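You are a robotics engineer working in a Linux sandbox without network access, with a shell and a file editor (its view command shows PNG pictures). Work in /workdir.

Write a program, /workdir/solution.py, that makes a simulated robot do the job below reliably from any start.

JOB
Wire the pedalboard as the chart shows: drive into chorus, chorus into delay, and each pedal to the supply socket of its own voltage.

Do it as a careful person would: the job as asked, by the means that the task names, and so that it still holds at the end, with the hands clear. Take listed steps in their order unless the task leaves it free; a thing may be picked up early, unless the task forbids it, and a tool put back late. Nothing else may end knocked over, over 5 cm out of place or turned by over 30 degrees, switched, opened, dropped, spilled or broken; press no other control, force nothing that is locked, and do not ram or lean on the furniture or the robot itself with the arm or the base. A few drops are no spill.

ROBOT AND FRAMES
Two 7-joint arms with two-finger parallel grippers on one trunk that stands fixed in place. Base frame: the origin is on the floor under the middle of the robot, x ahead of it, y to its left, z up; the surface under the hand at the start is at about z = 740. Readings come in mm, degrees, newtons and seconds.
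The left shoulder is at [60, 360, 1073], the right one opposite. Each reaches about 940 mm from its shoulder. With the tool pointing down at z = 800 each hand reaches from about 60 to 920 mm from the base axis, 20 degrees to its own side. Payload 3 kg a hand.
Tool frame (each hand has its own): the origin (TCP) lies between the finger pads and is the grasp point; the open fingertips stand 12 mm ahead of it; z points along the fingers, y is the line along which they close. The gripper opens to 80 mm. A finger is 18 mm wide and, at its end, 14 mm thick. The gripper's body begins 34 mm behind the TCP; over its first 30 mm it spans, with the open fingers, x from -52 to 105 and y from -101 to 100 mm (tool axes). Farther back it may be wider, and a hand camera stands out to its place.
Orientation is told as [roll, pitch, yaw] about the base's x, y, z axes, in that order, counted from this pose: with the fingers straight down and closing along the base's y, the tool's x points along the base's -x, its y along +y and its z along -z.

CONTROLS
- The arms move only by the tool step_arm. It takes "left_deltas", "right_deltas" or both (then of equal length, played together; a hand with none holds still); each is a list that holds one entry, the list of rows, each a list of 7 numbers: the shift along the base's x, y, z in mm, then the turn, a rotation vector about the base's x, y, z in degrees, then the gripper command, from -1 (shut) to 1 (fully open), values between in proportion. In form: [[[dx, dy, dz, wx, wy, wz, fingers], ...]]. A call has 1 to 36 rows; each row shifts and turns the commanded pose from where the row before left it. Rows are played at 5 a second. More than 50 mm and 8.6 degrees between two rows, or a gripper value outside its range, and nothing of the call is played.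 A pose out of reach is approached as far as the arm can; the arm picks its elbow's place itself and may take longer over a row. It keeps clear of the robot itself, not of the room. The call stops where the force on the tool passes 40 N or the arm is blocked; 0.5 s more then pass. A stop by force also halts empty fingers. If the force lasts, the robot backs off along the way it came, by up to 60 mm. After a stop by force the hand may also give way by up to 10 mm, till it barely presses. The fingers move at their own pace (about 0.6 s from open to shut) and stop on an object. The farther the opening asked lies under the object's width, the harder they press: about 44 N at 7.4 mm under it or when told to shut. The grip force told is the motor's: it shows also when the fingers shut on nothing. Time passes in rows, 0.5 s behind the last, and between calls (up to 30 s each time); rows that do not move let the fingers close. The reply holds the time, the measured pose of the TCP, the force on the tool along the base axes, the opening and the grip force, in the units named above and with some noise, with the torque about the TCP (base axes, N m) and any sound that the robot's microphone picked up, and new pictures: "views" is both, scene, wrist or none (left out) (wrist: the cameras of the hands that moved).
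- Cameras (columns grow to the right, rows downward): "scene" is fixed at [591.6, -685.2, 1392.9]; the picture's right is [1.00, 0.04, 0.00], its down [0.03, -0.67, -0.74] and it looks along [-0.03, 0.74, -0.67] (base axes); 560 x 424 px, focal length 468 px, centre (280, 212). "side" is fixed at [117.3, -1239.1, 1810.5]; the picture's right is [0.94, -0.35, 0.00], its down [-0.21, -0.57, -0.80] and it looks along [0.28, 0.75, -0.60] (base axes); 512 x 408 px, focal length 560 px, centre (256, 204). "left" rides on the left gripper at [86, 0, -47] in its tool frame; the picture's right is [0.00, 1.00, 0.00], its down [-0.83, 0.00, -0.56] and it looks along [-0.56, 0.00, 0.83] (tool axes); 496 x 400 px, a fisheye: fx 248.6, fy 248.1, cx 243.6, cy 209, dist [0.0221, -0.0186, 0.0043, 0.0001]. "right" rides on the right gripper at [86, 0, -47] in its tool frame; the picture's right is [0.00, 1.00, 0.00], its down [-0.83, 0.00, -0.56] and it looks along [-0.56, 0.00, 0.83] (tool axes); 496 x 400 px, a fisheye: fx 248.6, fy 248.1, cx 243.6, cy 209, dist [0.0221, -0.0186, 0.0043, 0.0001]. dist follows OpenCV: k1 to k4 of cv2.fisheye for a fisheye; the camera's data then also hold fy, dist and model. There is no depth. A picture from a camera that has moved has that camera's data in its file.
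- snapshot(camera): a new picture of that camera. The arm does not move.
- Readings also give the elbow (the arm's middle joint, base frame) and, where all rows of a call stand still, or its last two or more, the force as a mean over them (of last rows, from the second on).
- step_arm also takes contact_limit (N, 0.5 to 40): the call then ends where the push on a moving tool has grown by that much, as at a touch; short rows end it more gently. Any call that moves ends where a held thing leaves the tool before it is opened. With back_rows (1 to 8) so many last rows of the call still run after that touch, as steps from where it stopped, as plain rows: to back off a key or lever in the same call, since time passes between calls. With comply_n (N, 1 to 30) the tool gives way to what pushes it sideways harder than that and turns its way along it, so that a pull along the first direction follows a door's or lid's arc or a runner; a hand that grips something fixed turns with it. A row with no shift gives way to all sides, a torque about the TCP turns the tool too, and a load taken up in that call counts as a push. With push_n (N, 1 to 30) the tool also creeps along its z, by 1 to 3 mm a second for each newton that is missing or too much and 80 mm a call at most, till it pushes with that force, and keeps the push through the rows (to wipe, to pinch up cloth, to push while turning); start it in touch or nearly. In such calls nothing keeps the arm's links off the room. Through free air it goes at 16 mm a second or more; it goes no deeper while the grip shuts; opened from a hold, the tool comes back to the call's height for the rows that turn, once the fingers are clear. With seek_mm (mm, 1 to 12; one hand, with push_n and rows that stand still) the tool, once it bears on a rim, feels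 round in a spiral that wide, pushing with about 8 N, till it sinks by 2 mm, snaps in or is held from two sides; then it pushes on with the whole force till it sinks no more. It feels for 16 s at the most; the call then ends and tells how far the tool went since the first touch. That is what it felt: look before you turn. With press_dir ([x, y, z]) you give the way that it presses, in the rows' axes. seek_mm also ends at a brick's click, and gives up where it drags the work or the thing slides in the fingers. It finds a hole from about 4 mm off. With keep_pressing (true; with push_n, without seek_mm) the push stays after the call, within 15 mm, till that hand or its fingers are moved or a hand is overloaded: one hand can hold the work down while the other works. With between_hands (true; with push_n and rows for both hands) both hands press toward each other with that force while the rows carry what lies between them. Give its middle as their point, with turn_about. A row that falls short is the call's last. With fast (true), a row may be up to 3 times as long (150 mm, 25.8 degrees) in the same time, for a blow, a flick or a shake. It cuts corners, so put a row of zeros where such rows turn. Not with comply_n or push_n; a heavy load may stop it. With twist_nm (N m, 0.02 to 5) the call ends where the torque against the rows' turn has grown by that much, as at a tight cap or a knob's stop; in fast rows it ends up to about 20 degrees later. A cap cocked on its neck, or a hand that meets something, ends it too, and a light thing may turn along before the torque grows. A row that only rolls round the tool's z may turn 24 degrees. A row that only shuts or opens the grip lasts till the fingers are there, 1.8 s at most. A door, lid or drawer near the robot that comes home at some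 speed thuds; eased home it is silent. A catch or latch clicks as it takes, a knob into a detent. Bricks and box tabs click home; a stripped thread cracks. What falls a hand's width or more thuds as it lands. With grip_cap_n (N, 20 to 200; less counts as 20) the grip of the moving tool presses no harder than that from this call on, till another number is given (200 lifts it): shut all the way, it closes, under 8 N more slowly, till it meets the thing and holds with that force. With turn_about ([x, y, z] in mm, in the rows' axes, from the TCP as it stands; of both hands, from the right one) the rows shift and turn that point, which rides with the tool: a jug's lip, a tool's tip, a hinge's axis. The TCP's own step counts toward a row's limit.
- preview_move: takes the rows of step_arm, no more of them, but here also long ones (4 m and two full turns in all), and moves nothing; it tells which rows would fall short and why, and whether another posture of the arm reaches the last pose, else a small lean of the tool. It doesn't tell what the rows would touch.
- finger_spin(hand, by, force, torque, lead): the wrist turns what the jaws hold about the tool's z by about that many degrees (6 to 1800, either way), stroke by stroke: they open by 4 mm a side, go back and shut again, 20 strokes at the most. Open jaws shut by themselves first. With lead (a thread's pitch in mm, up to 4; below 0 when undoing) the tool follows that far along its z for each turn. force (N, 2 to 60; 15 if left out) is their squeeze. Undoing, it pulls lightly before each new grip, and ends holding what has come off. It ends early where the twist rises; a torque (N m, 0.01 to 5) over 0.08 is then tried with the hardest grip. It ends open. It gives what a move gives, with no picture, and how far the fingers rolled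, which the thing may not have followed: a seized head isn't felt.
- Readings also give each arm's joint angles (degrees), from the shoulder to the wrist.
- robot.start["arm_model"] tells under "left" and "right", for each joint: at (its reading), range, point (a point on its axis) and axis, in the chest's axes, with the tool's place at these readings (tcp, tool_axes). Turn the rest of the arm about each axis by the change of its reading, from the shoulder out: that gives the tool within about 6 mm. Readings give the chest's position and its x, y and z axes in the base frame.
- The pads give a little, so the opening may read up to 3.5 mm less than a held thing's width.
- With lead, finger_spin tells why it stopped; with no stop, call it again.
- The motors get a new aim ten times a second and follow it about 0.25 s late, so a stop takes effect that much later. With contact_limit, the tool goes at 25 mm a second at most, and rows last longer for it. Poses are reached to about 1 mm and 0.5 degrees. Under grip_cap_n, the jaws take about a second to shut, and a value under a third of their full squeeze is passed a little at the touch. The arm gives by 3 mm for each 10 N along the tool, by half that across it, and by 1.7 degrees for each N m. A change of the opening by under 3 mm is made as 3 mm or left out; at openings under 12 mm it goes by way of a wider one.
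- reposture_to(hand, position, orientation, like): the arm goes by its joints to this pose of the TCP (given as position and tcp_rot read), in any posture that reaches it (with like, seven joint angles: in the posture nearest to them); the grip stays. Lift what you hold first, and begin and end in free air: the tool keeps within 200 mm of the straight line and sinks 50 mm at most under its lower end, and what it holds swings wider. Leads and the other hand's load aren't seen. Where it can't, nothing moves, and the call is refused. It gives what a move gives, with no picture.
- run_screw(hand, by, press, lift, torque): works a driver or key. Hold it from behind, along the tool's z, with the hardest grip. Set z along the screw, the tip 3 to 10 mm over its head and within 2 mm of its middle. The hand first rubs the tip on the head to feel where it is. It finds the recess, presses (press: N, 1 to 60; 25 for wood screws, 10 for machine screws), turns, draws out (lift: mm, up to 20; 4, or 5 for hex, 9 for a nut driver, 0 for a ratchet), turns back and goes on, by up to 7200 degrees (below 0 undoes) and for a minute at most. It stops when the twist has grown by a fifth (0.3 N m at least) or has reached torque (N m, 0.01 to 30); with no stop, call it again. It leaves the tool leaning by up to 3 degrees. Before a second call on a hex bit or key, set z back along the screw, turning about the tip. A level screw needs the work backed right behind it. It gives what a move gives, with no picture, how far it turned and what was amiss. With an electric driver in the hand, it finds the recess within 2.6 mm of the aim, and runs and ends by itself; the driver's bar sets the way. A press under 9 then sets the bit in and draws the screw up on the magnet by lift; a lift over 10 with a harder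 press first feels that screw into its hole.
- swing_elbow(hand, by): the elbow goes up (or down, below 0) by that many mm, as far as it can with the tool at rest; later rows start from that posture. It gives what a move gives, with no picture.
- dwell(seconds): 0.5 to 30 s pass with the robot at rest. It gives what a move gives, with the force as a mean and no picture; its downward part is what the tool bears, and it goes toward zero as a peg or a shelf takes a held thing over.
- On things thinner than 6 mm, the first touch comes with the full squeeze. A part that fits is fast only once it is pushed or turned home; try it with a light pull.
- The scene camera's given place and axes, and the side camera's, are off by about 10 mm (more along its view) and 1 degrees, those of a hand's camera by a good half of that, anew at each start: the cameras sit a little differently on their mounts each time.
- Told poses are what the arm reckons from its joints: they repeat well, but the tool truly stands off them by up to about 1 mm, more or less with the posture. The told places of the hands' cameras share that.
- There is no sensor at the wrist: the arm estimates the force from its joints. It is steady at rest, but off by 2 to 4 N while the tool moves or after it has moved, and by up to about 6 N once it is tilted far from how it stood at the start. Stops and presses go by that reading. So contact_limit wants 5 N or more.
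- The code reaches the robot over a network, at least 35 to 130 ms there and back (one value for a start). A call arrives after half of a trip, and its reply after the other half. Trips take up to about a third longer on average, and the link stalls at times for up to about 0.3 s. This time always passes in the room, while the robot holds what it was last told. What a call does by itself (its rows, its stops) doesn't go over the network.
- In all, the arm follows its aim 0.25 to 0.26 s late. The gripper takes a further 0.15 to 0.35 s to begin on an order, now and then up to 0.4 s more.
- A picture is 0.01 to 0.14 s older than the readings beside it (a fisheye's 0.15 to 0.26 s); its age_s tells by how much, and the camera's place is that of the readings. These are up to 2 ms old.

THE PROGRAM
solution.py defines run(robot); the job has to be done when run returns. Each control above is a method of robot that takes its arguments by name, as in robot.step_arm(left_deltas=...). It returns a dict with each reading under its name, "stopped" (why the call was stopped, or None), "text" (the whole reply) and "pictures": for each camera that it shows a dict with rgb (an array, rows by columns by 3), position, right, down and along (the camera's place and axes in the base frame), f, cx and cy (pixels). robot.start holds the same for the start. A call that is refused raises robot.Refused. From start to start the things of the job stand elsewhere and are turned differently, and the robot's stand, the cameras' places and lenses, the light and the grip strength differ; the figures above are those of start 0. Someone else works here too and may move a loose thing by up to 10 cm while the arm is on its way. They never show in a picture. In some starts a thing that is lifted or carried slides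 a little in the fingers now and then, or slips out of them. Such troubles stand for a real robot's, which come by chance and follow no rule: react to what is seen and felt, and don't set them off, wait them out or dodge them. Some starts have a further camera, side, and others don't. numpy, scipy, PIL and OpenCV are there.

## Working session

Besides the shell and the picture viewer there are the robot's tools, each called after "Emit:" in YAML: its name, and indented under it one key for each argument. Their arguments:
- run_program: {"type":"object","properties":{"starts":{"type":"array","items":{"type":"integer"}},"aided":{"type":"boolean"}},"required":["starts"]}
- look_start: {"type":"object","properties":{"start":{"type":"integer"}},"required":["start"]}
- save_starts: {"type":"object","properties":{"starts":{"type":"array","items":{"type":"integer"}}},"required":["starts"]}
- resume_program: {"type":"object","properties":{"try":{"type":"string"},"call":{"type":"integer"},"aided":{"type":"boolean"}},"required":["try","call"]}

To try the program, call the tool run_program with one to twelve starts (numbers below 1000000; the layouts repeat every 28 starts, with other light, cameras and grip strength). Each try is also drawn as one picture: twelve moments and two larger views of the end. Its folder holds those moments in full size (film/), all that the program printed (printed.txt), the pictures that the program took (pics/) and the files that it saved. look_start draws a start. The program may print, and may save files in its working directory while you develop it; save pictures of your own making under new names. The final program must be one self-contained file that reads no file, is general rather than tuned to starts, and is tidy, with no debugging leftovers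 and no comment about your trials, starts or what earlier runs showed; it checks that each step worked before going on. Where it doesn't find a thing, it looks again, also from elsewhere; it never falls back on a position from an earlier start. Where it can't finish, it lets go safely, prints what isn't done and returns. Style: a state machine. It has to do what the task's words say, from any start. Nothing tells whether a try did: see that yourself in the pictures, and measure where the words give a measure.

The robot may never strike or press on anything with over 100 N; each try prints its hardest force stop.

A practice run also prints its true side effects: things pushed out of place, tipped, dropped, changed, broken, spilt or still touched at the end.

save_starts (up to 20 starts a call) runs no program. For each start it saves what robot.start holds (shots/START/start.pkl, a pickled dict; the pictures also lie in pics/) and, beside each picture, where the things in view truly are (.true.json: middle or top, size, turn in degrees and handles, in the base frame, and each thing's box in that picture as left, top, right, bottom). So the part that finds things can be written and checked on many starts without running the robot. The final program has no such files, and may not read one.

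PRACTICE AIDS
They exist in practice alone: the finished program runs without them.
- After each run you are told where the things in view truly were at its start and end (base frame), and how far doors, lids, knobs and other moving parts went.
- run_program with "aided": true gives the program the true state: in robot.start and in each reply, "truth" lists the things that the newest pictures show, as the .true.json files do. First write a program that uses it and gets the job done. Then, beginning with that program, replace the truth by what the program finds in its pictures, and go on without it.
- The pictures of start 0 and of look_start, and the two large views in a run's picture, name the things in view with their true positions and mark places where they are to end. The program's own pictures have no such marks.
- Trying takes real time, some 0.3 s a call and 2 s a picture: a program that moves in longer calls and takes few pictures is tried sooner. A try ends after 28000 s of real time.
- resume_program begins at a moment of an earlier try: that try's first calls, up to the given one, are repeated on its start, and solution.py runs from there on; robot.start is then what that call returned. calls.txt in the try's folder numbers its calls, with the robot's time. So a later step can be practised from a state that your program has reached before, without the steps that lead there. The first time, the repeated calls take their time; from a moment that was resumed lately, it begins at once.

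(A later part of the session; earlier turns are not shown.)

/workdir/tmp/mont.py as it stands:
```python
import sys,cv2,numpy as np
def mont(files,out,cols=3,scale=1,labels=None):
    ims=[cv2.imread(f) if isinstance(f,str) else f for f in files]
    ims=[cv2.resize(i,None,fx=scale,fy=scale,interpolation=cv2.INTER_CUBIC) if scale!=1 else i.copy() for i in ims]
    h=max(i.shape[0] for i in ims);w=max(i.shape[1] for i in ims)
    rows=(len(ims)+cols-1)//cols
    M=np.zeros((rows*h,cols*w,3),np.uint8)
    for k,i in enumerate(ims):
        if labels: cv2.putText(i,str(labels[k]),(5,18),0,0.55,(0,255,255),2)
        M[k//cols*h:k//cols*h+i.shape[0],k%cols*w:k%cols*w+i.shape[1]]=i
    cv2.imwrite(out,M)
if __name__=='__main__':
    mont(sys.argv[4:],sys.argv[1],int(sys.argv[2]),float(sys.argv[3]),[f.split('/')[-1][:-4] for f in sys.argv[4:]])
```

```bash
cd /workdir && cat src/g_plan.py
```

```text
# ---------------------------------------------------------------- choosing a grasp and a way

BODY_GRIP = -2.5                       # where a plug is held to be plugged in, from the middle of its body
CARRY_Z = TABLE_Z + 82.0               # the fingers pass over seated plugs
CLEAR_Z = TABLE_Z + 100.0              # the whole hand passes over the knobs
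OPEN_GROUND = 150.0                    # from this far out the hand may turn freely at any height
RELAYING_COST = 22.0                   # of an extra move, against the costs of awkward grasps and postures


def hand_points(opening):
    """Points all over the lower parts of the hand, in tool axes."""
    def fill(*ranges):
        return lattice(*(np.linspace(a, b, math.ceil(abs(b - a) / 11) + 1) for a, b in ranges))

    fingers = [fill((-length, length), side * (opening / 2 + np.array(breadth)), height)
               for side in (-1, 1) for length, breadth, height in FINGER_SHAPE]
    return np.concatenate(fingers + [fill(x, y, (z[1] - 22, z[1])) for x, y, z in HAND_SHAPE])


@dataclass
class Grasp:
    """A way to take a plug: how far toward its tip, how far off its heading, and with what lean of the hand."""
    plug: Plug
    ahead: float = BODY_GRIP
    skew: float = 0.0
    pitch: float = 0.0
    raised: float = 0.0                # how far above the table the plug is
    crowded: bool = False              # whether a cable lies where a finger comes down

    @property
    def direct(self):
        """Whether the plug can go into a socket as it is held."""
        return self.ahead == BODY_GRIP and abs(self.skew) <= 12 and -10 <= self.pitch <= 0

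    @property
    def thickness(self):
        return self.plug.kind.diameter if self.ahead < self.plug.kind.body / 2 + 9 else 6.0

    @property
    def opening(self):
        skew = math.radians(abs(self.skew))
        return (self.thickness + 11) / math.cos(skew) + 18 * math.tan(skew)

    def pose(self, near_yaw=0.0):
        """The pose with the fingertips level with the plug's underside, wound the way that is nearest to `near_yaw`."""
        lean = math.radians(abs(self.pitch))
        z = TABLE_Z + self.raised + FINGERTIP * math.cos(lean) + 9 * math.sin(lean)
        yaw = near_yaw + wrap(self.plug.heading + self.skew - near_yaw)
        return pose([*self.plug.point(self.ahead), z], yaw, self.pitch)

    def awkwardness(self):
        return abs(self.pitch) / 7 + abs(self.skew) / 6 + abs(self.ahead - BODY_GRIP) / 5


def clutter(table, kind, centres, headings, spread=26.0):
    """The share of the ground beside a plug, where the fingers come down, that other things cover."""
    sides = np.linspace(kind.diameter / 2 + 3, spread, 10)
    points = placed(lattice(np.linspace(-10, 10, 7), np.concatenate([sides, -sides])), centres, headings)
    return np.maximum(table.sample(table.black, points), table.sample(table.red, points)).mean(axis=-1)


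@dataclass
class Plan:
    """Which hand takes which plug, the way it then goes, and the socket at its end, if it isn't only laid elsewhere."""
    cost: float
    hand: str
    grasp: Grasp
    yaw: float
    way: list
    socket: tuple = None
    landing: np.ndarray = None


class Planner:
    """Finds the next move for one link, given the table as last seen and the sockets that are taken."""

    def __init__(self, rig, board, table, link, seated, setbacks):
        self.rig, self.board, self.table, self.setbacks = rig, board, table, setbacks
        self.kind, *self.sockets = link
        self.anchor = next((socket for socket in self.sockets if socket in seated), None)
        low, high = board.span()
        chart = ((-400, -145), (low - 40, high + 40), (TABLE_Z, TABLE_Z + 300))
        self.solids, self.left = board.solids(seated) + [chart], board.left
        self.layings = {}

    def other(self, socket):
        return self.sockets[1 - self.sockets.index(socket)]

    def side(self, first):
        """1 if the link's other socket lies to the left of this one, else -1."""
        return math.copysign(1, self.left(self.other(first)) - self.left(first))

    def clearance(self, target, opening):
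        points = target[:3] + hand_points(opening) @ tool_axes(*target[3:]).T
        out, left = self.board.coordinates(points)
        points = np.column_stack([out, left, points[:, 2]])
        bounds = np.array(self.solids)
        gaps = np.maximum(bounds[:, None, :, 0] - points, points - bounds[:, None, :, 1])
        gaps[..., 2] = points[:, 2] - bounds[:, None, 2, 1]
        return float(np.linalg.norm(np.maximum(gaps, 0), axis=-1).min())

    def grasp_cost(self, grasp):
        target = grasp.pose()
        clearance = self.clearance(target, grasp.opening)
        if clearance < 5:
            return np.inf
        covered = clutter(self.table, self.kind, target[:2], grasp.plug.heading, grasp.opening / 2 + 15)
        setbacks = sum(np.linalg.norm(place - target[:2]) < 14 for place in self.setbacks)
        return grasp.awkwardness() + max(14 - clearance, 0) + 45 * covered + 12 * setbacks

    def front(self, socket, pitch):
        """The pose at carrying height from which a held plug is lowered in front of its socket."""
        return pose(self.board.place(self.kind.nose + 14, self.left(socket), CARRY_Z), self.board.yaw, pitch)

    def socket_strain(self, hand, socket, pitch):
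        """A patch plug may lie tipped, which the hand makes up for by leaning."""
        home = self.board.place(self.kind.body / 2, self.left(socket), TABLE_Z + SOCKET_HEIGHT + 8)
        return self.rig.strain(hand, pose(home, self.board.yaw, pitch + (7 if self.kind is PATCH else 0)))

    def course(self, socket, turn, length):
        """Place and heading of a cable `length` from its seated plug, if it bends by `turn` to the left of the board."""
        steps = (np.arange(40) + 0.5) * length / 40
        headings = self.board.yaw + 180 - turn * np.minimum(steps / min(0.6 * self.kind.cable, 260), 1)
        start = self.board.place(self.kind.body + self.kind.relief, self.left(socket), TABLE_Z)
        return start + sum(map(unit, headings)) * length / 40, headings[-1]

    def second_yaw(self, first, heading):
        """The winding of the wrist from which the lead's second plug swings round to its socket without a loop."""
        middle = self.board.yaw + 135 * self.side(first)
        return middle + wrap(heading - middle)

    def second_way(self, first, start):
        """From above the lead's second plug round to the front of its socket, with slack in the cable."""
        side, way = self.side(first), []
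        if side * (start[5] - self.board.yaw) > 120:
            radius = 0.9 * self.kind.cable / (math.pi / 2)
            place = self.board.place(max(37 + radius, OPEN_GROUND), self.left(first) + side * (radius + 15), CARRY_Z)
            way.append(pose(place, self.board.yaw + 90 * side, start[4]))
        return way + [self.front(self.other(first), start[4])]

    def second_cost(self, first, hand, grasp):
        target = grasp.pose(self.second_yaw(first, grasp.plug.heading))
        return (self.socket_strain(hand, self.other(first), grasp.pitch)
                + self.rig.strain(hand, target, *self.second_way(first, target)[:-1]))

    def laying(self, hand, socket, pitch):
        """The best way to hoist a lead by one plug and lay it out toward this socket: cost, way, other plug's place."""
        if (hand, socket, pitch) in self.layings:
            return self.layings[hand, socket, pitch]
        kind, best = self.kind, (np.inf, None, None)
        for turn in self.side(socket) * np.array([15, 30, 45, 60, 75, 90]):
            landing, heading = self.course(socket, turn, kind.cable + kind.heel)
            out, left = self.board.coordinates(landing)
            if not OPEN_GROUND + 15 < out < 360 or abs(left - self.board.middle()) > 350:
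                continue
            way = []
            for share in np.linspace(1, 0.2, 5):
                place, along = self.course(socket, turn, share * (kind.cable - 65))
                height = CARRY_Z + (kind.cable + kind.nose - 35) * share ** 1.3
                target = pose(place + (height - TABLE_Z) * UP, along - 180, pitch)
                target[5] = np.clip(target[5], *np.add(self.rig.yaw_range(hand, target), (20, -20)))
                way.append(target)
            second = min(self.second_cost(socket, other, Grasp(Plug(kind, landing[:2], heading + error, 1), pitch=lean))
                         + abs(lean) / 7 for other in HANDS for lean in (0, -10)
                         for error in [12 * self.side(socket) * SIDE[other] * (SIDE[other] == self.side(socket))])
            cost = (self.rig.strain(hand, *way) / 3 + self.socket_strain(hand, socket, pitch) + min(second, 25)
                    + 25 * clutter(self.table, kind, landing[:2], heading, 40) + max(230 - out, 0) / 30
                    + 4 * sum(np.linalg.norm(place - landing[:2]) < 30 for place in self.setbacks))
            if cost < best[0]:
                best = (cost, way + [self.front(socket, pitch)], landing[:2])
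        self.layings[hand, socket, pitch] = best
        return best

    def insertions(self, grasp):
        """The plans that take a plug to a socket with this grasp, costed without the grasp itself."""
        for hand in HANDS:
            if self.anchor:
                target = grasp.pose(self.second_yaw(self.anchor, grasp.plug.heading))
                yield Plan(self.second_cost(self.anchor, hand, grasp), hand, grasp, target[5],
                           self.second_way(self.anchor, target), self.other(self.anchor))
                continue
            target = grasp.pose(np.mean(self.rig.yaw_range(hand, grasp.pose())))
            for socket in self.sockets:
                cost, way, landing = self.laying(hand, socket, grasp.pitch)
                yield Plan(cost + self.rig.strain(hand, target), hand, grasp, target[5], way, socket, landing)

    def resting_place(self, hand, grasp, start):
        """The pose at which to lay a held plug down, clear of other things and handy for its socket, or None."""
        board, kind = self.board, self.kind
        spots = lattice(np.arange(OPEN_GROUND, 340, 20), board.middle() + np.arange(-340, 341, 20), range(-100, 101, 25))
        centres = board.origin[:2] - spots[:, :1] * board.inward[:2] + spots[:, 1:2] * board.along[:2]
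        headings, shifts = start[5] + spots[:, 2], centres - start[:2]
        distances = np.linalg.norm(shifts, axis=1)
        costs = (distances / 60 + np.abs(spots[:, 2]) / 25 + np.maximum(-shifts @ unit(start[5])[:2], 0) / 60
                 + 60 * clutter(self.table, kind, centres, headings, 36) + 20 * (distances < 45))
        if self.anchor:
            out, aside = spots[:, 0] - kind.body - kind.relief, spots[:, 1] - self.left(self.anchor)
            natural = board.yaw + 180 - 1.6 * np.degrees(np.arctan2(aside, out))
            costs += np.abs(wrap(headings - natural)) / 8 + np.abs(np.hypot(out, aside) / kind.cable - 0.9) * 15
            costs[np.hypot(out, aside) > kind.cable] = np.inf
        for number in np.argsort(costs)[:400]:
            laid = Plug(kind, centres[number], wrap(headings[number]), 1.0)
            target = Grasp(laid, grasp.ahead, 0.0, grasp.pitch).pose(headings[number])
            if (np.isfinite(costs[number]) and self.rig.strain(hand, target) < 4
                    and any(plan.cost < 30 for lean in (0, -10) for plan in self.insertions(Grasp(laid, pitch=lean)))):
                return target
        return None

    def plans(self, plugs):
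        """Plans for these plugs, the best first: straight into a socket, or else to a better place on the table."""
        options = []
        for plug in plugs:
            nearness = np.clip(self.board.coordinates(plug.centre)[0], 0, 300) / 100
            doubt = 30 * max(0.9 - plug.score, 0)
            for ahead, skew, pitch in itertools.product((BODY_GRIP, 6, 13, 26, 36), (0, -12, 12, -25, 25),
                                                        (0, -10, -20, 15, 30, 42)):
                if ahead > self.kind.nose - 7:
                    continue
                grasp = Grasp(plug, ahead, skew, pitch)
                least = grasp.awkwardness() + nearness + doubt
                if grasp.direct:
                    options += [(least + plan.cost, plan) for plan in self.insertions(grasp)]
                for hand in HANDS:
                    target = grasp.pose(np.mean(self.rig.yaw_range(hand, grasp.pose())))
                    plan = Plan(RELAYING_COST + self.rig.strain(hand, target), hand, grasp, target[5], [])
                    options.append((least + plan.cost, plan))
        ready = []
        for least, plan in sorted(options, key=lambda option: option[0]) + [(np.inf, None)]:
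            ready.sort(key=lambda entry: -entry.cost)
            while ready and ready[-1].cost <= least:
                best = ready.pop()
                if best.socket is None:
                    target = self.resting_place(best.hand, best.grasp, best.grasp.pose(best.yaw))
                    best.way = None if target is None else [at_height(target, CARRY_Z), target]
                if best.way:
                    yield best
            if not np.isfinite(least):
                return
            plan.cost = least + self.grasp_cost(plan.grasp) - plan.grasp.awkwardness()
            if np.isfinite(plan.cost):
                ready.append(plan)

    def regrips(self, socket, gap, lay_out):
        """Plans that take a plug which stands `gap` out of its socket, and put it back, after a new laying or at once."""
        plug = Plug(self.kind, self.board.place(self.kind.body / 2 + gap, self.left(socket), 0)[:2], self.board.yaw, 1.0)
        plans = []
        for hand, pitch in itertools.product(HANDS, (0, -10)):
            cost, way, landing = (self.laying(hand, socket, pitch) if lay_out else
                                  (self.socket_strain(hand, socket, pitch), [self.front(socket, pitch)], None))
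            grasp = Grasp(plug, pitch=pitch, raised=SOCKET_HEIGHT - self.kind.diameter / 2)
            plans.append(Plan(cost + grasp.awkwardness(), hand, grasp, self.board.yaw, way, socket, landing))
        return sorted((plan for plan in plans if np.isfinite(plan.cost)), key=lambda plan: plan.cost)

    def withdrawal(self, start):
        """Up a little and straight away from the board, so that the cable comes out from under its edge."""
        out = self.board.coordinates(start[:3])[0]
        if out >= OPEN_GROUND - 20:
            return [at_height(start, CARRY_Z)]
        raised = at_height(start, max(start[2], TABLE_Z + 55))
        return [raised, at_height(shifted(raised, (out - OPEN_GROUND + 20) * self.board.inward), CARRY_Z)]
```

```bash
cd /workdir && cat src/h_job.py
```

```text
# ---------------------------------------------------------------- the job

# Camera stands over the table, as distance in front of the boxes, height, pitch and shifts along them.
SURVEY_STANDS = ((165, 290, 18, (-115, 115)), (270, 290, 25, (-60, 170)), (110, 250, 5, (-170, 60)))
MOST_ROUNDS = 60                       # of looking at the table and acting
MOST_TROUBLES = 14                     # without a further plug seated


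class State(enum.Enum):
    FIND_BOARD = enum.auto()
    SURVEY = enum.auto()
    APPROACH = enum.auto()
    GRIP = enum.auto()
    CARRY = enum.auto()
    INSERT = enum.auto()
    RELEASE = enum.auto()
    SET_DOWN = enum.auto()
    UNPLUG = enum.auto()
    RECOVER = enum.auto()
    CHECK_SOCKETS = enum.auto()
    FINISH = enum.auto()
    DONE = enum.auto()


class Job:
    """The state machine. Each state is a method of the same name that returns the next state or raises Trouble."""

    def __init__(self, robot):
        self.rig = Rig(robot)
        self.board, self.links = None, []
        self.seated = set()                # sockets that hold their plug
        self.planner = self.plan = None
        self.held = None                   # the held plug's middle in tool axes, and the pitch that makes it level
        self.untouched = []                # the plugs as they lay before the present lead was hoisted
        self.expected = None               # where that lead's loose plug should lie
        self.setbacks = []                 # places where a grasp came to nothing
        self.rounds = self.troubles = 0

    def run(self):
        state = State.FIND_BOARD
        while state is not State.DONE:
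            LOG.tag = state.name.lower()  #DEV
            try:
                state = getattr(self, state.name.lower())()
            except (Trouble, self.rig.robot.Refused) as trouble:
                print(f"{state.name}: {trouble}")
                LOG.say("TROUBLE", what=str(trouble)[:150])  #DEV
                self.troubles += 1
                state = State.FINISH if self.troubles > MOST_TROUBLES + 3 else State.RECOVER

    # ---- helpers

    def parking(self, hand):
        return pose([400, (self.board.origin[1] if self.board else 0) + SIDE[hand] * 450, 1080])

    def holds(self):
        return self.held is not None and self.rig.width(self.plan.hand) > self.plan.grasp.thickness - 4.5

    def carry_along(self, waypoints, stride=30.0, rest=1):
        self.rig.travel({self.plan.hand: waypoints}, stride, rest)
        if not self.holds():
            raise Trouble("the plug has left the fingers")

    def descend(self, target):
        """Lowers the hand to a pose, the last part by feel. Returns how far above it the hand was stopped."""
        rig, hand = self.rig, self.plan.hand
        rig.travel({hand: [shifted(target, 14 * UP)]}, stride=25)
        if not rig.move({hand: [target]}, stride=2, rest=2, contact_limit=6):
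            return 0.0
        rig.travel({hand: [shifted(rig.pose(hand), 0.6 * UP)]})
        return rig.aim[hand][2] - target[2]

    def shut_on_plug(self):
        rig, hand, grasp = self.rig, self.plan.hand, self.plan.grasp
        kind = grasp.plug.kind
        rig.set_fingers(hand, 0.0)
        if not grasp.thickness - 4.5 < rig.width(hand) < kind.diameter + 0.5:
            raise Trouble(f"the fingers shut to {rig.width(hand)} mm, which isn't the plug")
        here = rig.pose(hand)
        middle = np.array([*grasp.plug.centre, TABLE_Z + grasp.raised + kind.diameter / 2])
        self.held = ((middle - here[:3]) @ tool_axes(*here[3:]) * [1, 0, 1], grasp.pitch)

    def open_link(self):
        """The link to work on: one that is begun, else the next in the order of the task."""
        unfinished = [link for link in self.links if not self.seated.issuperset(link[1:])]
        return max(unfinished, key=lambda link: len(self.seated.intersection(link[1:])), default=None)

    def adopt(self, plans):
        """Takes the first of these plans that the arm can follow while the other one is parked."""
        for plan in itertools.islice(plans, 8):
            idle = HANDS[1 - HANDS.index(plan.hand)]
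            if np.abs(self.rig.aim[idle] - self.parking(idle)).max() > 5:
                self.rig.travel({idle: [self.parking(idle)]})
            start = plan.grasp.pose(plan.yaw)
            way = [at_height(start, CLEAR_Z + 50), start, *self.planner.withdrawal(start), *plan.way]
            if self.rig.reaches(plan.hand, way):
                self.plan = plan
                LOG.plan(self)  #DEV
                return True
        return False

    def suspicion(self, plug):
        """What speaks against a plug being the loose end of the lead that is half plugged in."""
        unmoved = any(np.linalg.norm(plug.centre - old.centre) < 10 and abs(wrap(plug.heading - old.heading)) < 20
                      for old in self.untouched)
        return 15 * unmoved + (0 if self.expected is None else min(np.linalg.norm(plug.centre - self.expected) / 25, 10))

    # ---- states

    def find_board(self):
        rig = self.rig
        pedals = search_pedals(rig)
        if pedals is None:
            raise Trouble("the pedals aren't in sight")
        board, views = first_board(rig, pedals)
        if board is None:
            raise Trouble("the sockets aren't in sight")
        views += calibration_views(rig, board)
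        board, rig.mounts, _ = calibrate(views, board, rig.mounts)
        LOG.note("board", board=vars(board), mounts=rig.mounts, err=_)  #DEV
        self.links = read_wiring(views, board)
        self.board = board
        return State.SURVEY

    def survey(self):
        """Looks over the table, from further stands if need be, and plans the next move."""
        rig, board, link = self.rig, self.board, self.open_link()
        self.rounds += 1
        if self.rounds > MOST_ROUNDS or self.troubles > MOST_TROUBLES:
            return State.FINISH
        if LOG.enough():  #DEV
            return State.FINISH  #DEV
        if rig.heard("pop") or link is None:
            return State.CHECK_SOCKETS
        kind, views = link[0], []
        free_leads = sum(other[0] is kind and not self.seated.intersection(other[1:]) for other in self.links)
        corners = np.array([board.place(out, board.middle() + left, 0)[:2] for out in (-125, 430) for left in (-450, 450)])
        rig.opening = {hand: 80.0 for hand in HANDS}
        for out, height, pitch, shifts in SURVEY_STANDS:
            for shift in shifts[::-1] if self.plan and self.plan.hand == "right" else shifts:
                views += rig.look_from({hand: camera_pose(board.place(out, board.middle() + shift + SIDE[hand] * 230,
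                                                                      TABLE_Z + height), board.yaw, pitch)
                                        for hand in HANDS})
            for hand in HANDS:
                rig.straighten_elbow(hand)
            table = Map(views, board, self.seated, corners.min(axis=0), corners.max(axis=0), 1.0, 5.0)
            self.planner = planner = Planner(rig, board, table, link, self.seated, self.setbacks)
            plugs = find_plugs(table, kind)
            if planner.anchor:
                heel = board.socket(*planner.anchor) - (kind.body + kind.relief) * board.inward
                wanted = list(filter(None, [tethered_plug(table, kind, plugs, free_leads, heel, self.suspicion)]))
            else:
                wanted = self.untouched = [plug for plug in plugs if plug.score > 0.7]
            LOG.survey(self, link, free_leads, plugs, wanted)  #DEV
            if self.adopt(planner.plans(wanted)):
                return State.APPROACH
        if planner.anchor and self.adopt(planner.regrips(planner.anchor, 0.0, lay_out=True)):
            self.untouched = plugs
            self.setbacks.append(self.plan.landing)
            return State.UNPLUG
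        raise Trouble(f"no {kind.name} lead is to be had")

    def approach(self):
        """Goes over the chosen plug and places it exactly, in case it has been moved or was misjudged."""
        rig, plan, grasp = self.rig, self.plan, self.plan.grasp
        plug, above = grasp.plug, at_height(grasp.pose(plan.yaw), CLEAR_Z)
        above[4] = min(above[4], 15)
        self.setbacks.append(above[:2])
        rig.travel({plan.hand: [at_height(above, CLEAR_Z + 50), above]}, rest=4)
        view = rig.look(plan.hand)
        table = Map([view], self.board, self.seated, plug.centre - 75, plug.centre + 75, 0.5, plug.kind.diameter / 2)
        found = [without_parallax(seen, view) for seen in find_plugs(table, plug.kind, margin=1.2, least=0.65)]
        found = [seen for seen in found if np.linalg.norm(seen.centre - plug.centre) < 14]
        LOG.close(self, found)  #DEV
        found = [seen for seen in found
                 if seen.score > found[0].score - 0.05 and abs(wrap(seen.heading - plug.heading)) < 25]
        if not found:
            raise Trouble("the plug isn't where it was seen")
        grasp.plug = found[0]
        if self.planner.clearance(grasp.pose(), grasp.opening) < 3:
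            raise Trouble("the plug lies too near the board for this grasp")
        grasp.crowded = clutter(table, plug.kind, grasp.pose()[:2], grasp.plug.heading, grasp.opening / 2 + 14) > 0.03
        return State.GRIP

    def grip(self):
        """Shuts the fingers just above the table, or just above any cable that lies beside the plug."""
        rig, plan, grasp = self.rig, self.plan, self.plan.grasp
        spare = POWER.gauge + 0.4 if grasp.crowded and abs(grasp.pitch) <= 10 else 1.0
        target = shifted(grasp.pose(plan.yaw), spare * UP)
        rig.opening[plan.hand] = grasp.opening
        rig.travel({plan.hand: [at_height(target, CLEAR_Z - 5)]})
        short = self.descend(target)
        LOG.say("grip", short=short, crowded=grasp.crowded, dz=rig.pose(plan.hand)[2] - target[2])  #DEV
        if spare + short > grasp.plug.kind.diameter / 2 + 3:
            raise Trouble("the fingers came down on something beside the plug")
        self.shut_on_plug()
        return State.CARRY

    def unplug(self):
        """Takes a plug that is in a socket and draws it out."""
        rig, plan, grasp = self.rig, self.plan, self.plan.grasp
        target = grasp.pose(plan.yaw)
        rig.opening[plan.hand] = grasp.plug.kind.diameter + 8
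        rig.travel({plan.hand: [at_height(target, CLEAR_Z + 50), at_height(target, CARRY_Z)]}, rest=3)
        if self.descend(target) > 4:
            raise Trouble("the fingers came down on something beside the socket")
        self.seated.discard(plan.socket)
        self.shut_on_plug()
        self.carry_along([shifted(target, -(grasp.plug.kind.pin + 14) * self.board.inward)], stride=4, rest=3)
        rig.heard("pop")
        return State.INSERT if plan.landing is None else State.CARRY

    def carry(self):
        plan = self.plan
        way = self.planner.withdrawal(self.rig.aim[plan.hand])
        if plan.socket is None:
            self.carry_along(way)
            return State.SET_DOWN
        if plan.landing is None:
            self.carry_along(way + plan.way, rest=4)
        else:
            self.carry_along(way + plan.way[:1], stride=35, rest=4)
            self.expected = plan.landing
            self.carry_along(plan.way[1:], rest=4)
        return State.INSERT

    def home_pose(self):
        """The pose at which the held plug is seated."""
        middle, pitch = self.held
        place = self.board.socket(*self.plan.socket) - self.plan.grasp.plug.kind.body / 2 * self.board.inward
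        return pose(place - tool_axes(0, pitch, self.board.yaw) @ middle, self.board.yaw, pitch)

    def insert(self):
        """Feels the pin into its socket and pushes until the plug snaps home."""
        rig, hand, inward = self.rig, self.plan.hand, self.board.inward
        kind = self.plan.grasp.plug.kind
        for search in (5, 8):
            if kind is PATCH:
                measured = held_patch_plug(rig.look(hand))
                LOG.say("held", guess=self.held, measured=measured, fit=LOG.fit)  #DEV
                self.held = measured or self.held
            if not (-22 < self.held[1] < 10 and self.held[0][0] < 3.5):
                raise Trouble("the plug sits badly in the fingers")
            home = self.home_pose()
            ready = shifted(home, -(kind.pin + 6) * inward)
            self.carry_along([at_height(ready, rig.aim[hand][2]), ready], stride=12)
            rig.heard("snap")
            rig.move({hand: []}, rest=4, push_n=20, seek_mm=search, press_dir=inward.tolist())
            seated, short = rig.heard("snap"), (home - rig.pose(hand))[:3] @ inward
            LOG.say("seek", off=rig.pose(hand) - home, snap=seated, w=rig.width(hand))  #DEV
            if not seated and self.holds() and short < kind.pin - 5:
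                self.push_home(home)
                seated, short = rig.heard("snap"), (home - rig.pose(hand))[:3] @ inward
                LOG.say("push", off=rig.pose(hand) - home, snap=seated, w=rig.width(hand))  #DEV
            if seated and short < 7:
                return State.RELEASE
            back = shifted(rig.pose(hand), (short - kind.pin - 12) * inward)
            self.carry_along([back, at_height(back, CARRY_Z)], stride=8, rest=4)
            rig.heard("pop")
        raise Trouble(f"the {kind.name} plug didn't go home")

    def push_home(self, home):
        """With the pin's tip in the socket, brings the plug into line and pushes it in."""
        rig, hand, inward = self.rig, self.plan.hand, self.board.inward
        here = rig.pose(hand)
        short = (home - here)[:3] @ inward
        if short > 20:
            straight = shifted(home, -short * inward)
            straight[4] = here[4] - math.degrees((here[2] - home[2]) / (short + 18))
            rig.move({hand: [straight]}, stride=2)
            here = straight
        rig.move({hand: [shifted(here, (short + 9) * inward)]}, stride=3, contact_limit=28)
        rig.move({hand: [shifted(rig.pose(hand), -0.5 * inward)]})

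    def release(self):
        rig, plan = self.rig, self.plan
        self.seated.add(plan.socket)
        self.held = None
        if not plan.grasp.raised:
            self.troubles, self.setbacks = 0, []
        rig.set_fingers(plan.hand, plan.grasp.plug.kind.diameter + 6)
        rig.travel({plan.hand: [at_height(shifted(rig.aim[plan.hand], -3 * self.board.inward), CLEAR_Z)]}, stride=15)
        return State.SURVEY

    def set_down(self):
        rig, plan = self.rig, self.plan
        self.carry_along(plan.way[:1])
        self.descend(shifted(plan.way[1], 2 * UP))
        self.held, self.expected = None, plan.way[1][:2]
        rig.set_fingers(plan.hand, plan.grasp.opening)
        rig.travel({plan.hand: [at_height(rig.aim[plan.hand], CLEAR_Z)]}, stride=25)
        return State.SURVEY

    def recover(self):
        """Lays down what is still held, or else brings empty hands up out of the way."""
        rig, plan = self.rig, self.plan
        if self.holds() and plan.socket is not None:
            plan.socket = None
            target = self.planner.resting_place(plan.hand, plan.grasp, rig.aim[plan.hand])
            if target is not None:
                plan.way = [at_height(target, CARRY_Z), target]
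                return State.SET_DOWN
        self.held = None
        for hand in HANDS:
            if rig.opening[hand] < 1:
                rig.set_fingers(hand, rig.width(hand) + 8)
                self.expected = rig.pose(hand)[:2]
            if rig.aim[hand][2] < CLEAR_Z:
                rig.move({hand: [at_height(rig.aim[hand], CLEAR_Z + 10)]}, stride=20)
        return State.SURVEY if self.board else State.FIND_BOARD

    def check_sockets(self):
        """Looks at all seated plugs from above. One that stands out is put in again, one that is gone is fetched."""
        rig, board = self.rig, self.board
        rig.opening = {hand: 80.0 for hand in HANDS}
        views = rig.look_from({hand: camera_pose(board.place(90, board.middle() + SIDE[hand] * 155, TABLE_Z + 200),
                                                 board.yaw) for hand in HANDS})
        corners = np.array([board.place(out, board.middle() + left, 0)[:2] for out in (-10, 90) for left in (-260, 260)])
        level = Map(views, board, (), corners.min(axis=0), corners.max(axis=0), 0.5, board.origin[2] - TABLE_Z)
        gaps = {(link, socket): seat_gap(level, board, link[0], socket)
                for link in self.links for socket in link[1:] if socket in self.seated}
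        LOG.say("gaps", gaps=list(gaps.values()))  #DEV
        for (_, socket), gap in gaps.items():
            if gap is None:
                self.seated.discard(socket)
                self.untouched, self.expected = [], None
        for (link, socket), gap in gaps.items():
            if gap is not None and gap > 3.5:
                self.planner = Planner(rig, board, level, link, self.seated - {socket}, [])
                if self.adopt(self.planner.regrips(socket, gap, lay_out=False)):
                    return State.UNPLUG
        return State.SURVEY if self.open_link() else State.FINISH

    def finish(self):
        rig = self.rig
        rig.opening = {hand: 80.0 for hand in HANDS}
        rig.move({hand: [at_height(rig.aim[hand], max(rig.aim[hand][2], CLEAR_Z + 50)), self.parking(hand)]
                  for hand in HANDS})
        undone = [f"{a[0]} to {b[0]}" for _, a, b in self.links if not self.seated.issuperset((a, b))]
        if not self.links:
            print("Not done: the board wasn't found, so nothing is wired.")
        else:
            print("Not done: " + ", ".join(undone) + "." if undone else "The pedalboard is wired.")
        return State.DONE


def run(robot):
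    robot = LOG.wrap(robot)  #DEV
    Job(robot).run()
    LOG.end()  #DEV
```

```bash
cd /workdir && cat dev/off.py dev/layouts.py tmp/m.py tmp/c.py tmp/t12.py
```

```text
import pickle,sys,glob,os
sys.path.insert(0,'/workdir/tmp')
from mont import mont
exec(''.join(open(f).read() for f in sorted(glob.glob('/workdir/src/[a-z]_*.py'))))
def load(run):
    f=open(f'/workdir/runs/{run}/log.pkl','rb'); out=[]
    while True:
        try: out.append(pickle.load(f))
        except (EOFError,pickle.UnpicklingError): return out
def note(L,name): return [e for e in L if e['kind']=='note' and e['name']==name]
def getboard(L,name='board'):
    n=note(L,name)[0]; b=n['board']; return Board(b['origin'],b['yaw'],b['offsets']), n.get('mounts')
def views(L,tags=None,mounts=None):
    out=[]
    for e in L:
        if e['kind']=='look' and (tags is None or any(e['tag'].startswith(t) for t in tags)):
            v=View(e['hand'],e['picture'],e['mount'] if mounts is None else mounts[e['hand']],e['pose'],e['width']); v.e=e; out.append(v)
    return out

def draw(table,plugs,scale=1,layer=None):
    im=table.rgb[...,::-1].copy() if layer is None else cv2.cvtColor((np.clip(layer,0,1)*255).astype(np.uint8),cv2.COLOR_GRAY2BGR)
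    if scale!=1: im=cv2.resize(im,None,fx=scale,fy=scale)
    im=np.ascontiguousarray(im[::-1,::-1]); H,W=im.shape[:2]
    px=lambda p:np.round(np.array([W-1,H-1])-((np.asarray(p)[...,:2]-table.low)/table.step*scale)[...,::-1]).astype(np.int32)
    cols=[(255,0,0),(0,200,0),(0,200,255),(255,0,255),(255,255,0),(0,128,255)]
    for k,p in enumerate(plugs):
        c=cols[k%6]; k_=p.kind
        cv2.polylines(im,[px(placed(np.array([[-13.5,-1],[13.5,-1],[k_.nose,0],[13.5,1],[-13.5,1]])*[1,k_.diameter/2+1],p.centre,p.heading))],True,c,1)
        cv2.putText(im,'%d:%.2f'%(k,p.score),tuple(map(int,px(p.centre)+[-20,-12])),0,0.4,c,1)
        if getattr(p,'cable',None) is not None: cv2.polylines(im,[px(p.cable)],False,c,1)
    return im

np.set_printoptions(suppress=True,precision=1,linewidth=200)

def survey_at(L,call):
    """views of the survey that ended at this call, note, table"""
    board,mounts=getboard(L)
    i=[k for k,e in enumerate(L) if e['kind']=='note' and e['name']=='survey' and e['call']==call][0]
    n=L[i]; j=i
    while L[j-1]['tag']=='survey' and not (L[j-1]['kind']=='note' and L[j-1]['name']=='survey'): j-=1
    V=views(L[j:i])
    return board,V,n
import json,glob,numpy as np
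DY=[200,250,100,300,200,150,200,200,200,250,200,200,150,250,250,250,200,250,300,250,100,150,200,200,200,300,200,250]
FX=[680,730,730,680,780,780,680,680,730,780,680,680,680,730,780,780,680,730,730,730,680,680,680,680,680,730,680,730]
def leads(i):
    best=max((json.load(open(f))['things'] for f in glob.glob(f'/workdir/shots/{i}/pics/*.true.json')),key=lambda t:sum('plug' in x['name'] for x in t))
    out=[]
    for t in best:
        if 'lead' in t['name']: out.append(dict(kind=t['name'][:5],ends=np.array(t['corners'])[:,:2],plugs=[]))
        elif 'plug' in t['name']:
            c=np.array(t['centre'][:2]); e=out[-1]['ends']; e=e[np.argmin(np.linalg.norm(e-c,axis=1))]
            out[-1]['plugs'].append((c,np.degrees(np.arctan2(*(c-e)[::-1]))))
    return out
exec(open('/workdir/dev/off.py').read())
L=load(sys.argv[1]); ims=[]
for call in map(int,sys.argv[2:]):
    board,V,n=survey_at(L,call)
    kind=PATCH if n['link'][0]=='patch' else POWER
    corners = np.array([board.place(out, board.middle() + left, 0)[:2] for out in (-125, 430) for left in (-450, 450)])
    T=Map(V,board,n['seated'],corners.min(0),corners.max(0),1.0,5.0)
    P=find_plugs(T,kind); print(call,[LOG.P(p) for p in P])
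    ims.append(draw(T,P))
mont(ims,'tmp/o.png',2 if len(ims)>1 else 1,labels=sys.argv[2:])
exec(open('/workdir/dev/off.py').read())
ims=[];lab=[]
for a in sys.argv[1:]:
    run,call=a.split(':'); L=load(run); board,_=getboard(L)
    i=[k for k,e in enumerate(L) if e['kind']=='note' and e['name']=='close' and e['call']<=int(call)][-1]; e=L[i]
    seated=[n for n in note(L,'survey') if n['call']<e['call']][-1]['seated']
    v=views(L[i-1:i])[0]; kind=PATCH if e['plug'][0]=='patch' else POWER; c=e['plug'][1]
    T=Map([v],board,seated,c-75,c+75,0.5,kind.diameter/2)
    P=find_plugs(T,kind,1.2,0.65); print(a,e['call'],[LOG.P(p) for p in P])
    ims+=[draw(T,P),draw(T,[],layer=T.black+.5*T.red+.25*(1-T.seen))]; lab+=[a[4:],'']
mont(ims,'tmp/o.png',4 if len(ims)<9 else 6,labels=lab)
exec(open('dev/off.py').read())
import os; os.chdir('tmp')
class R: start=pickle.load(open('/workdir/shots/0/start.pkl','rb'))
for run in ('008_start21','008_start4'):
    L=load(run); b,m=getboard(L); V=views(L,['table'],m)
    T=Map(V,b,b.origin[:2]+[-400,-450],b.origin[:2]+[120,450],1.0,5); rig=Rig(R)
    links=read_wiring(views(L,['calib'],m),b); print(LOG.labels[2])
    for link in links:
        F,_,_=sort_out(T,link[0],2 if link[0] is PATCH else 3); t=time.time()
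        pl=Planner(rig,b,T,link,set(),[])
        for p in itertools.islice(pl.plans(F),2):
            g=p.grasp; print(link[0].name,p.hand,LOG.P(g.plug),(g.ahead,g.skew,g.pitch),round(p.yaw),p.socket or p.way[-1],p.landing,p.way[0],round(p.cost,1),round(time.time()-t,1))
```

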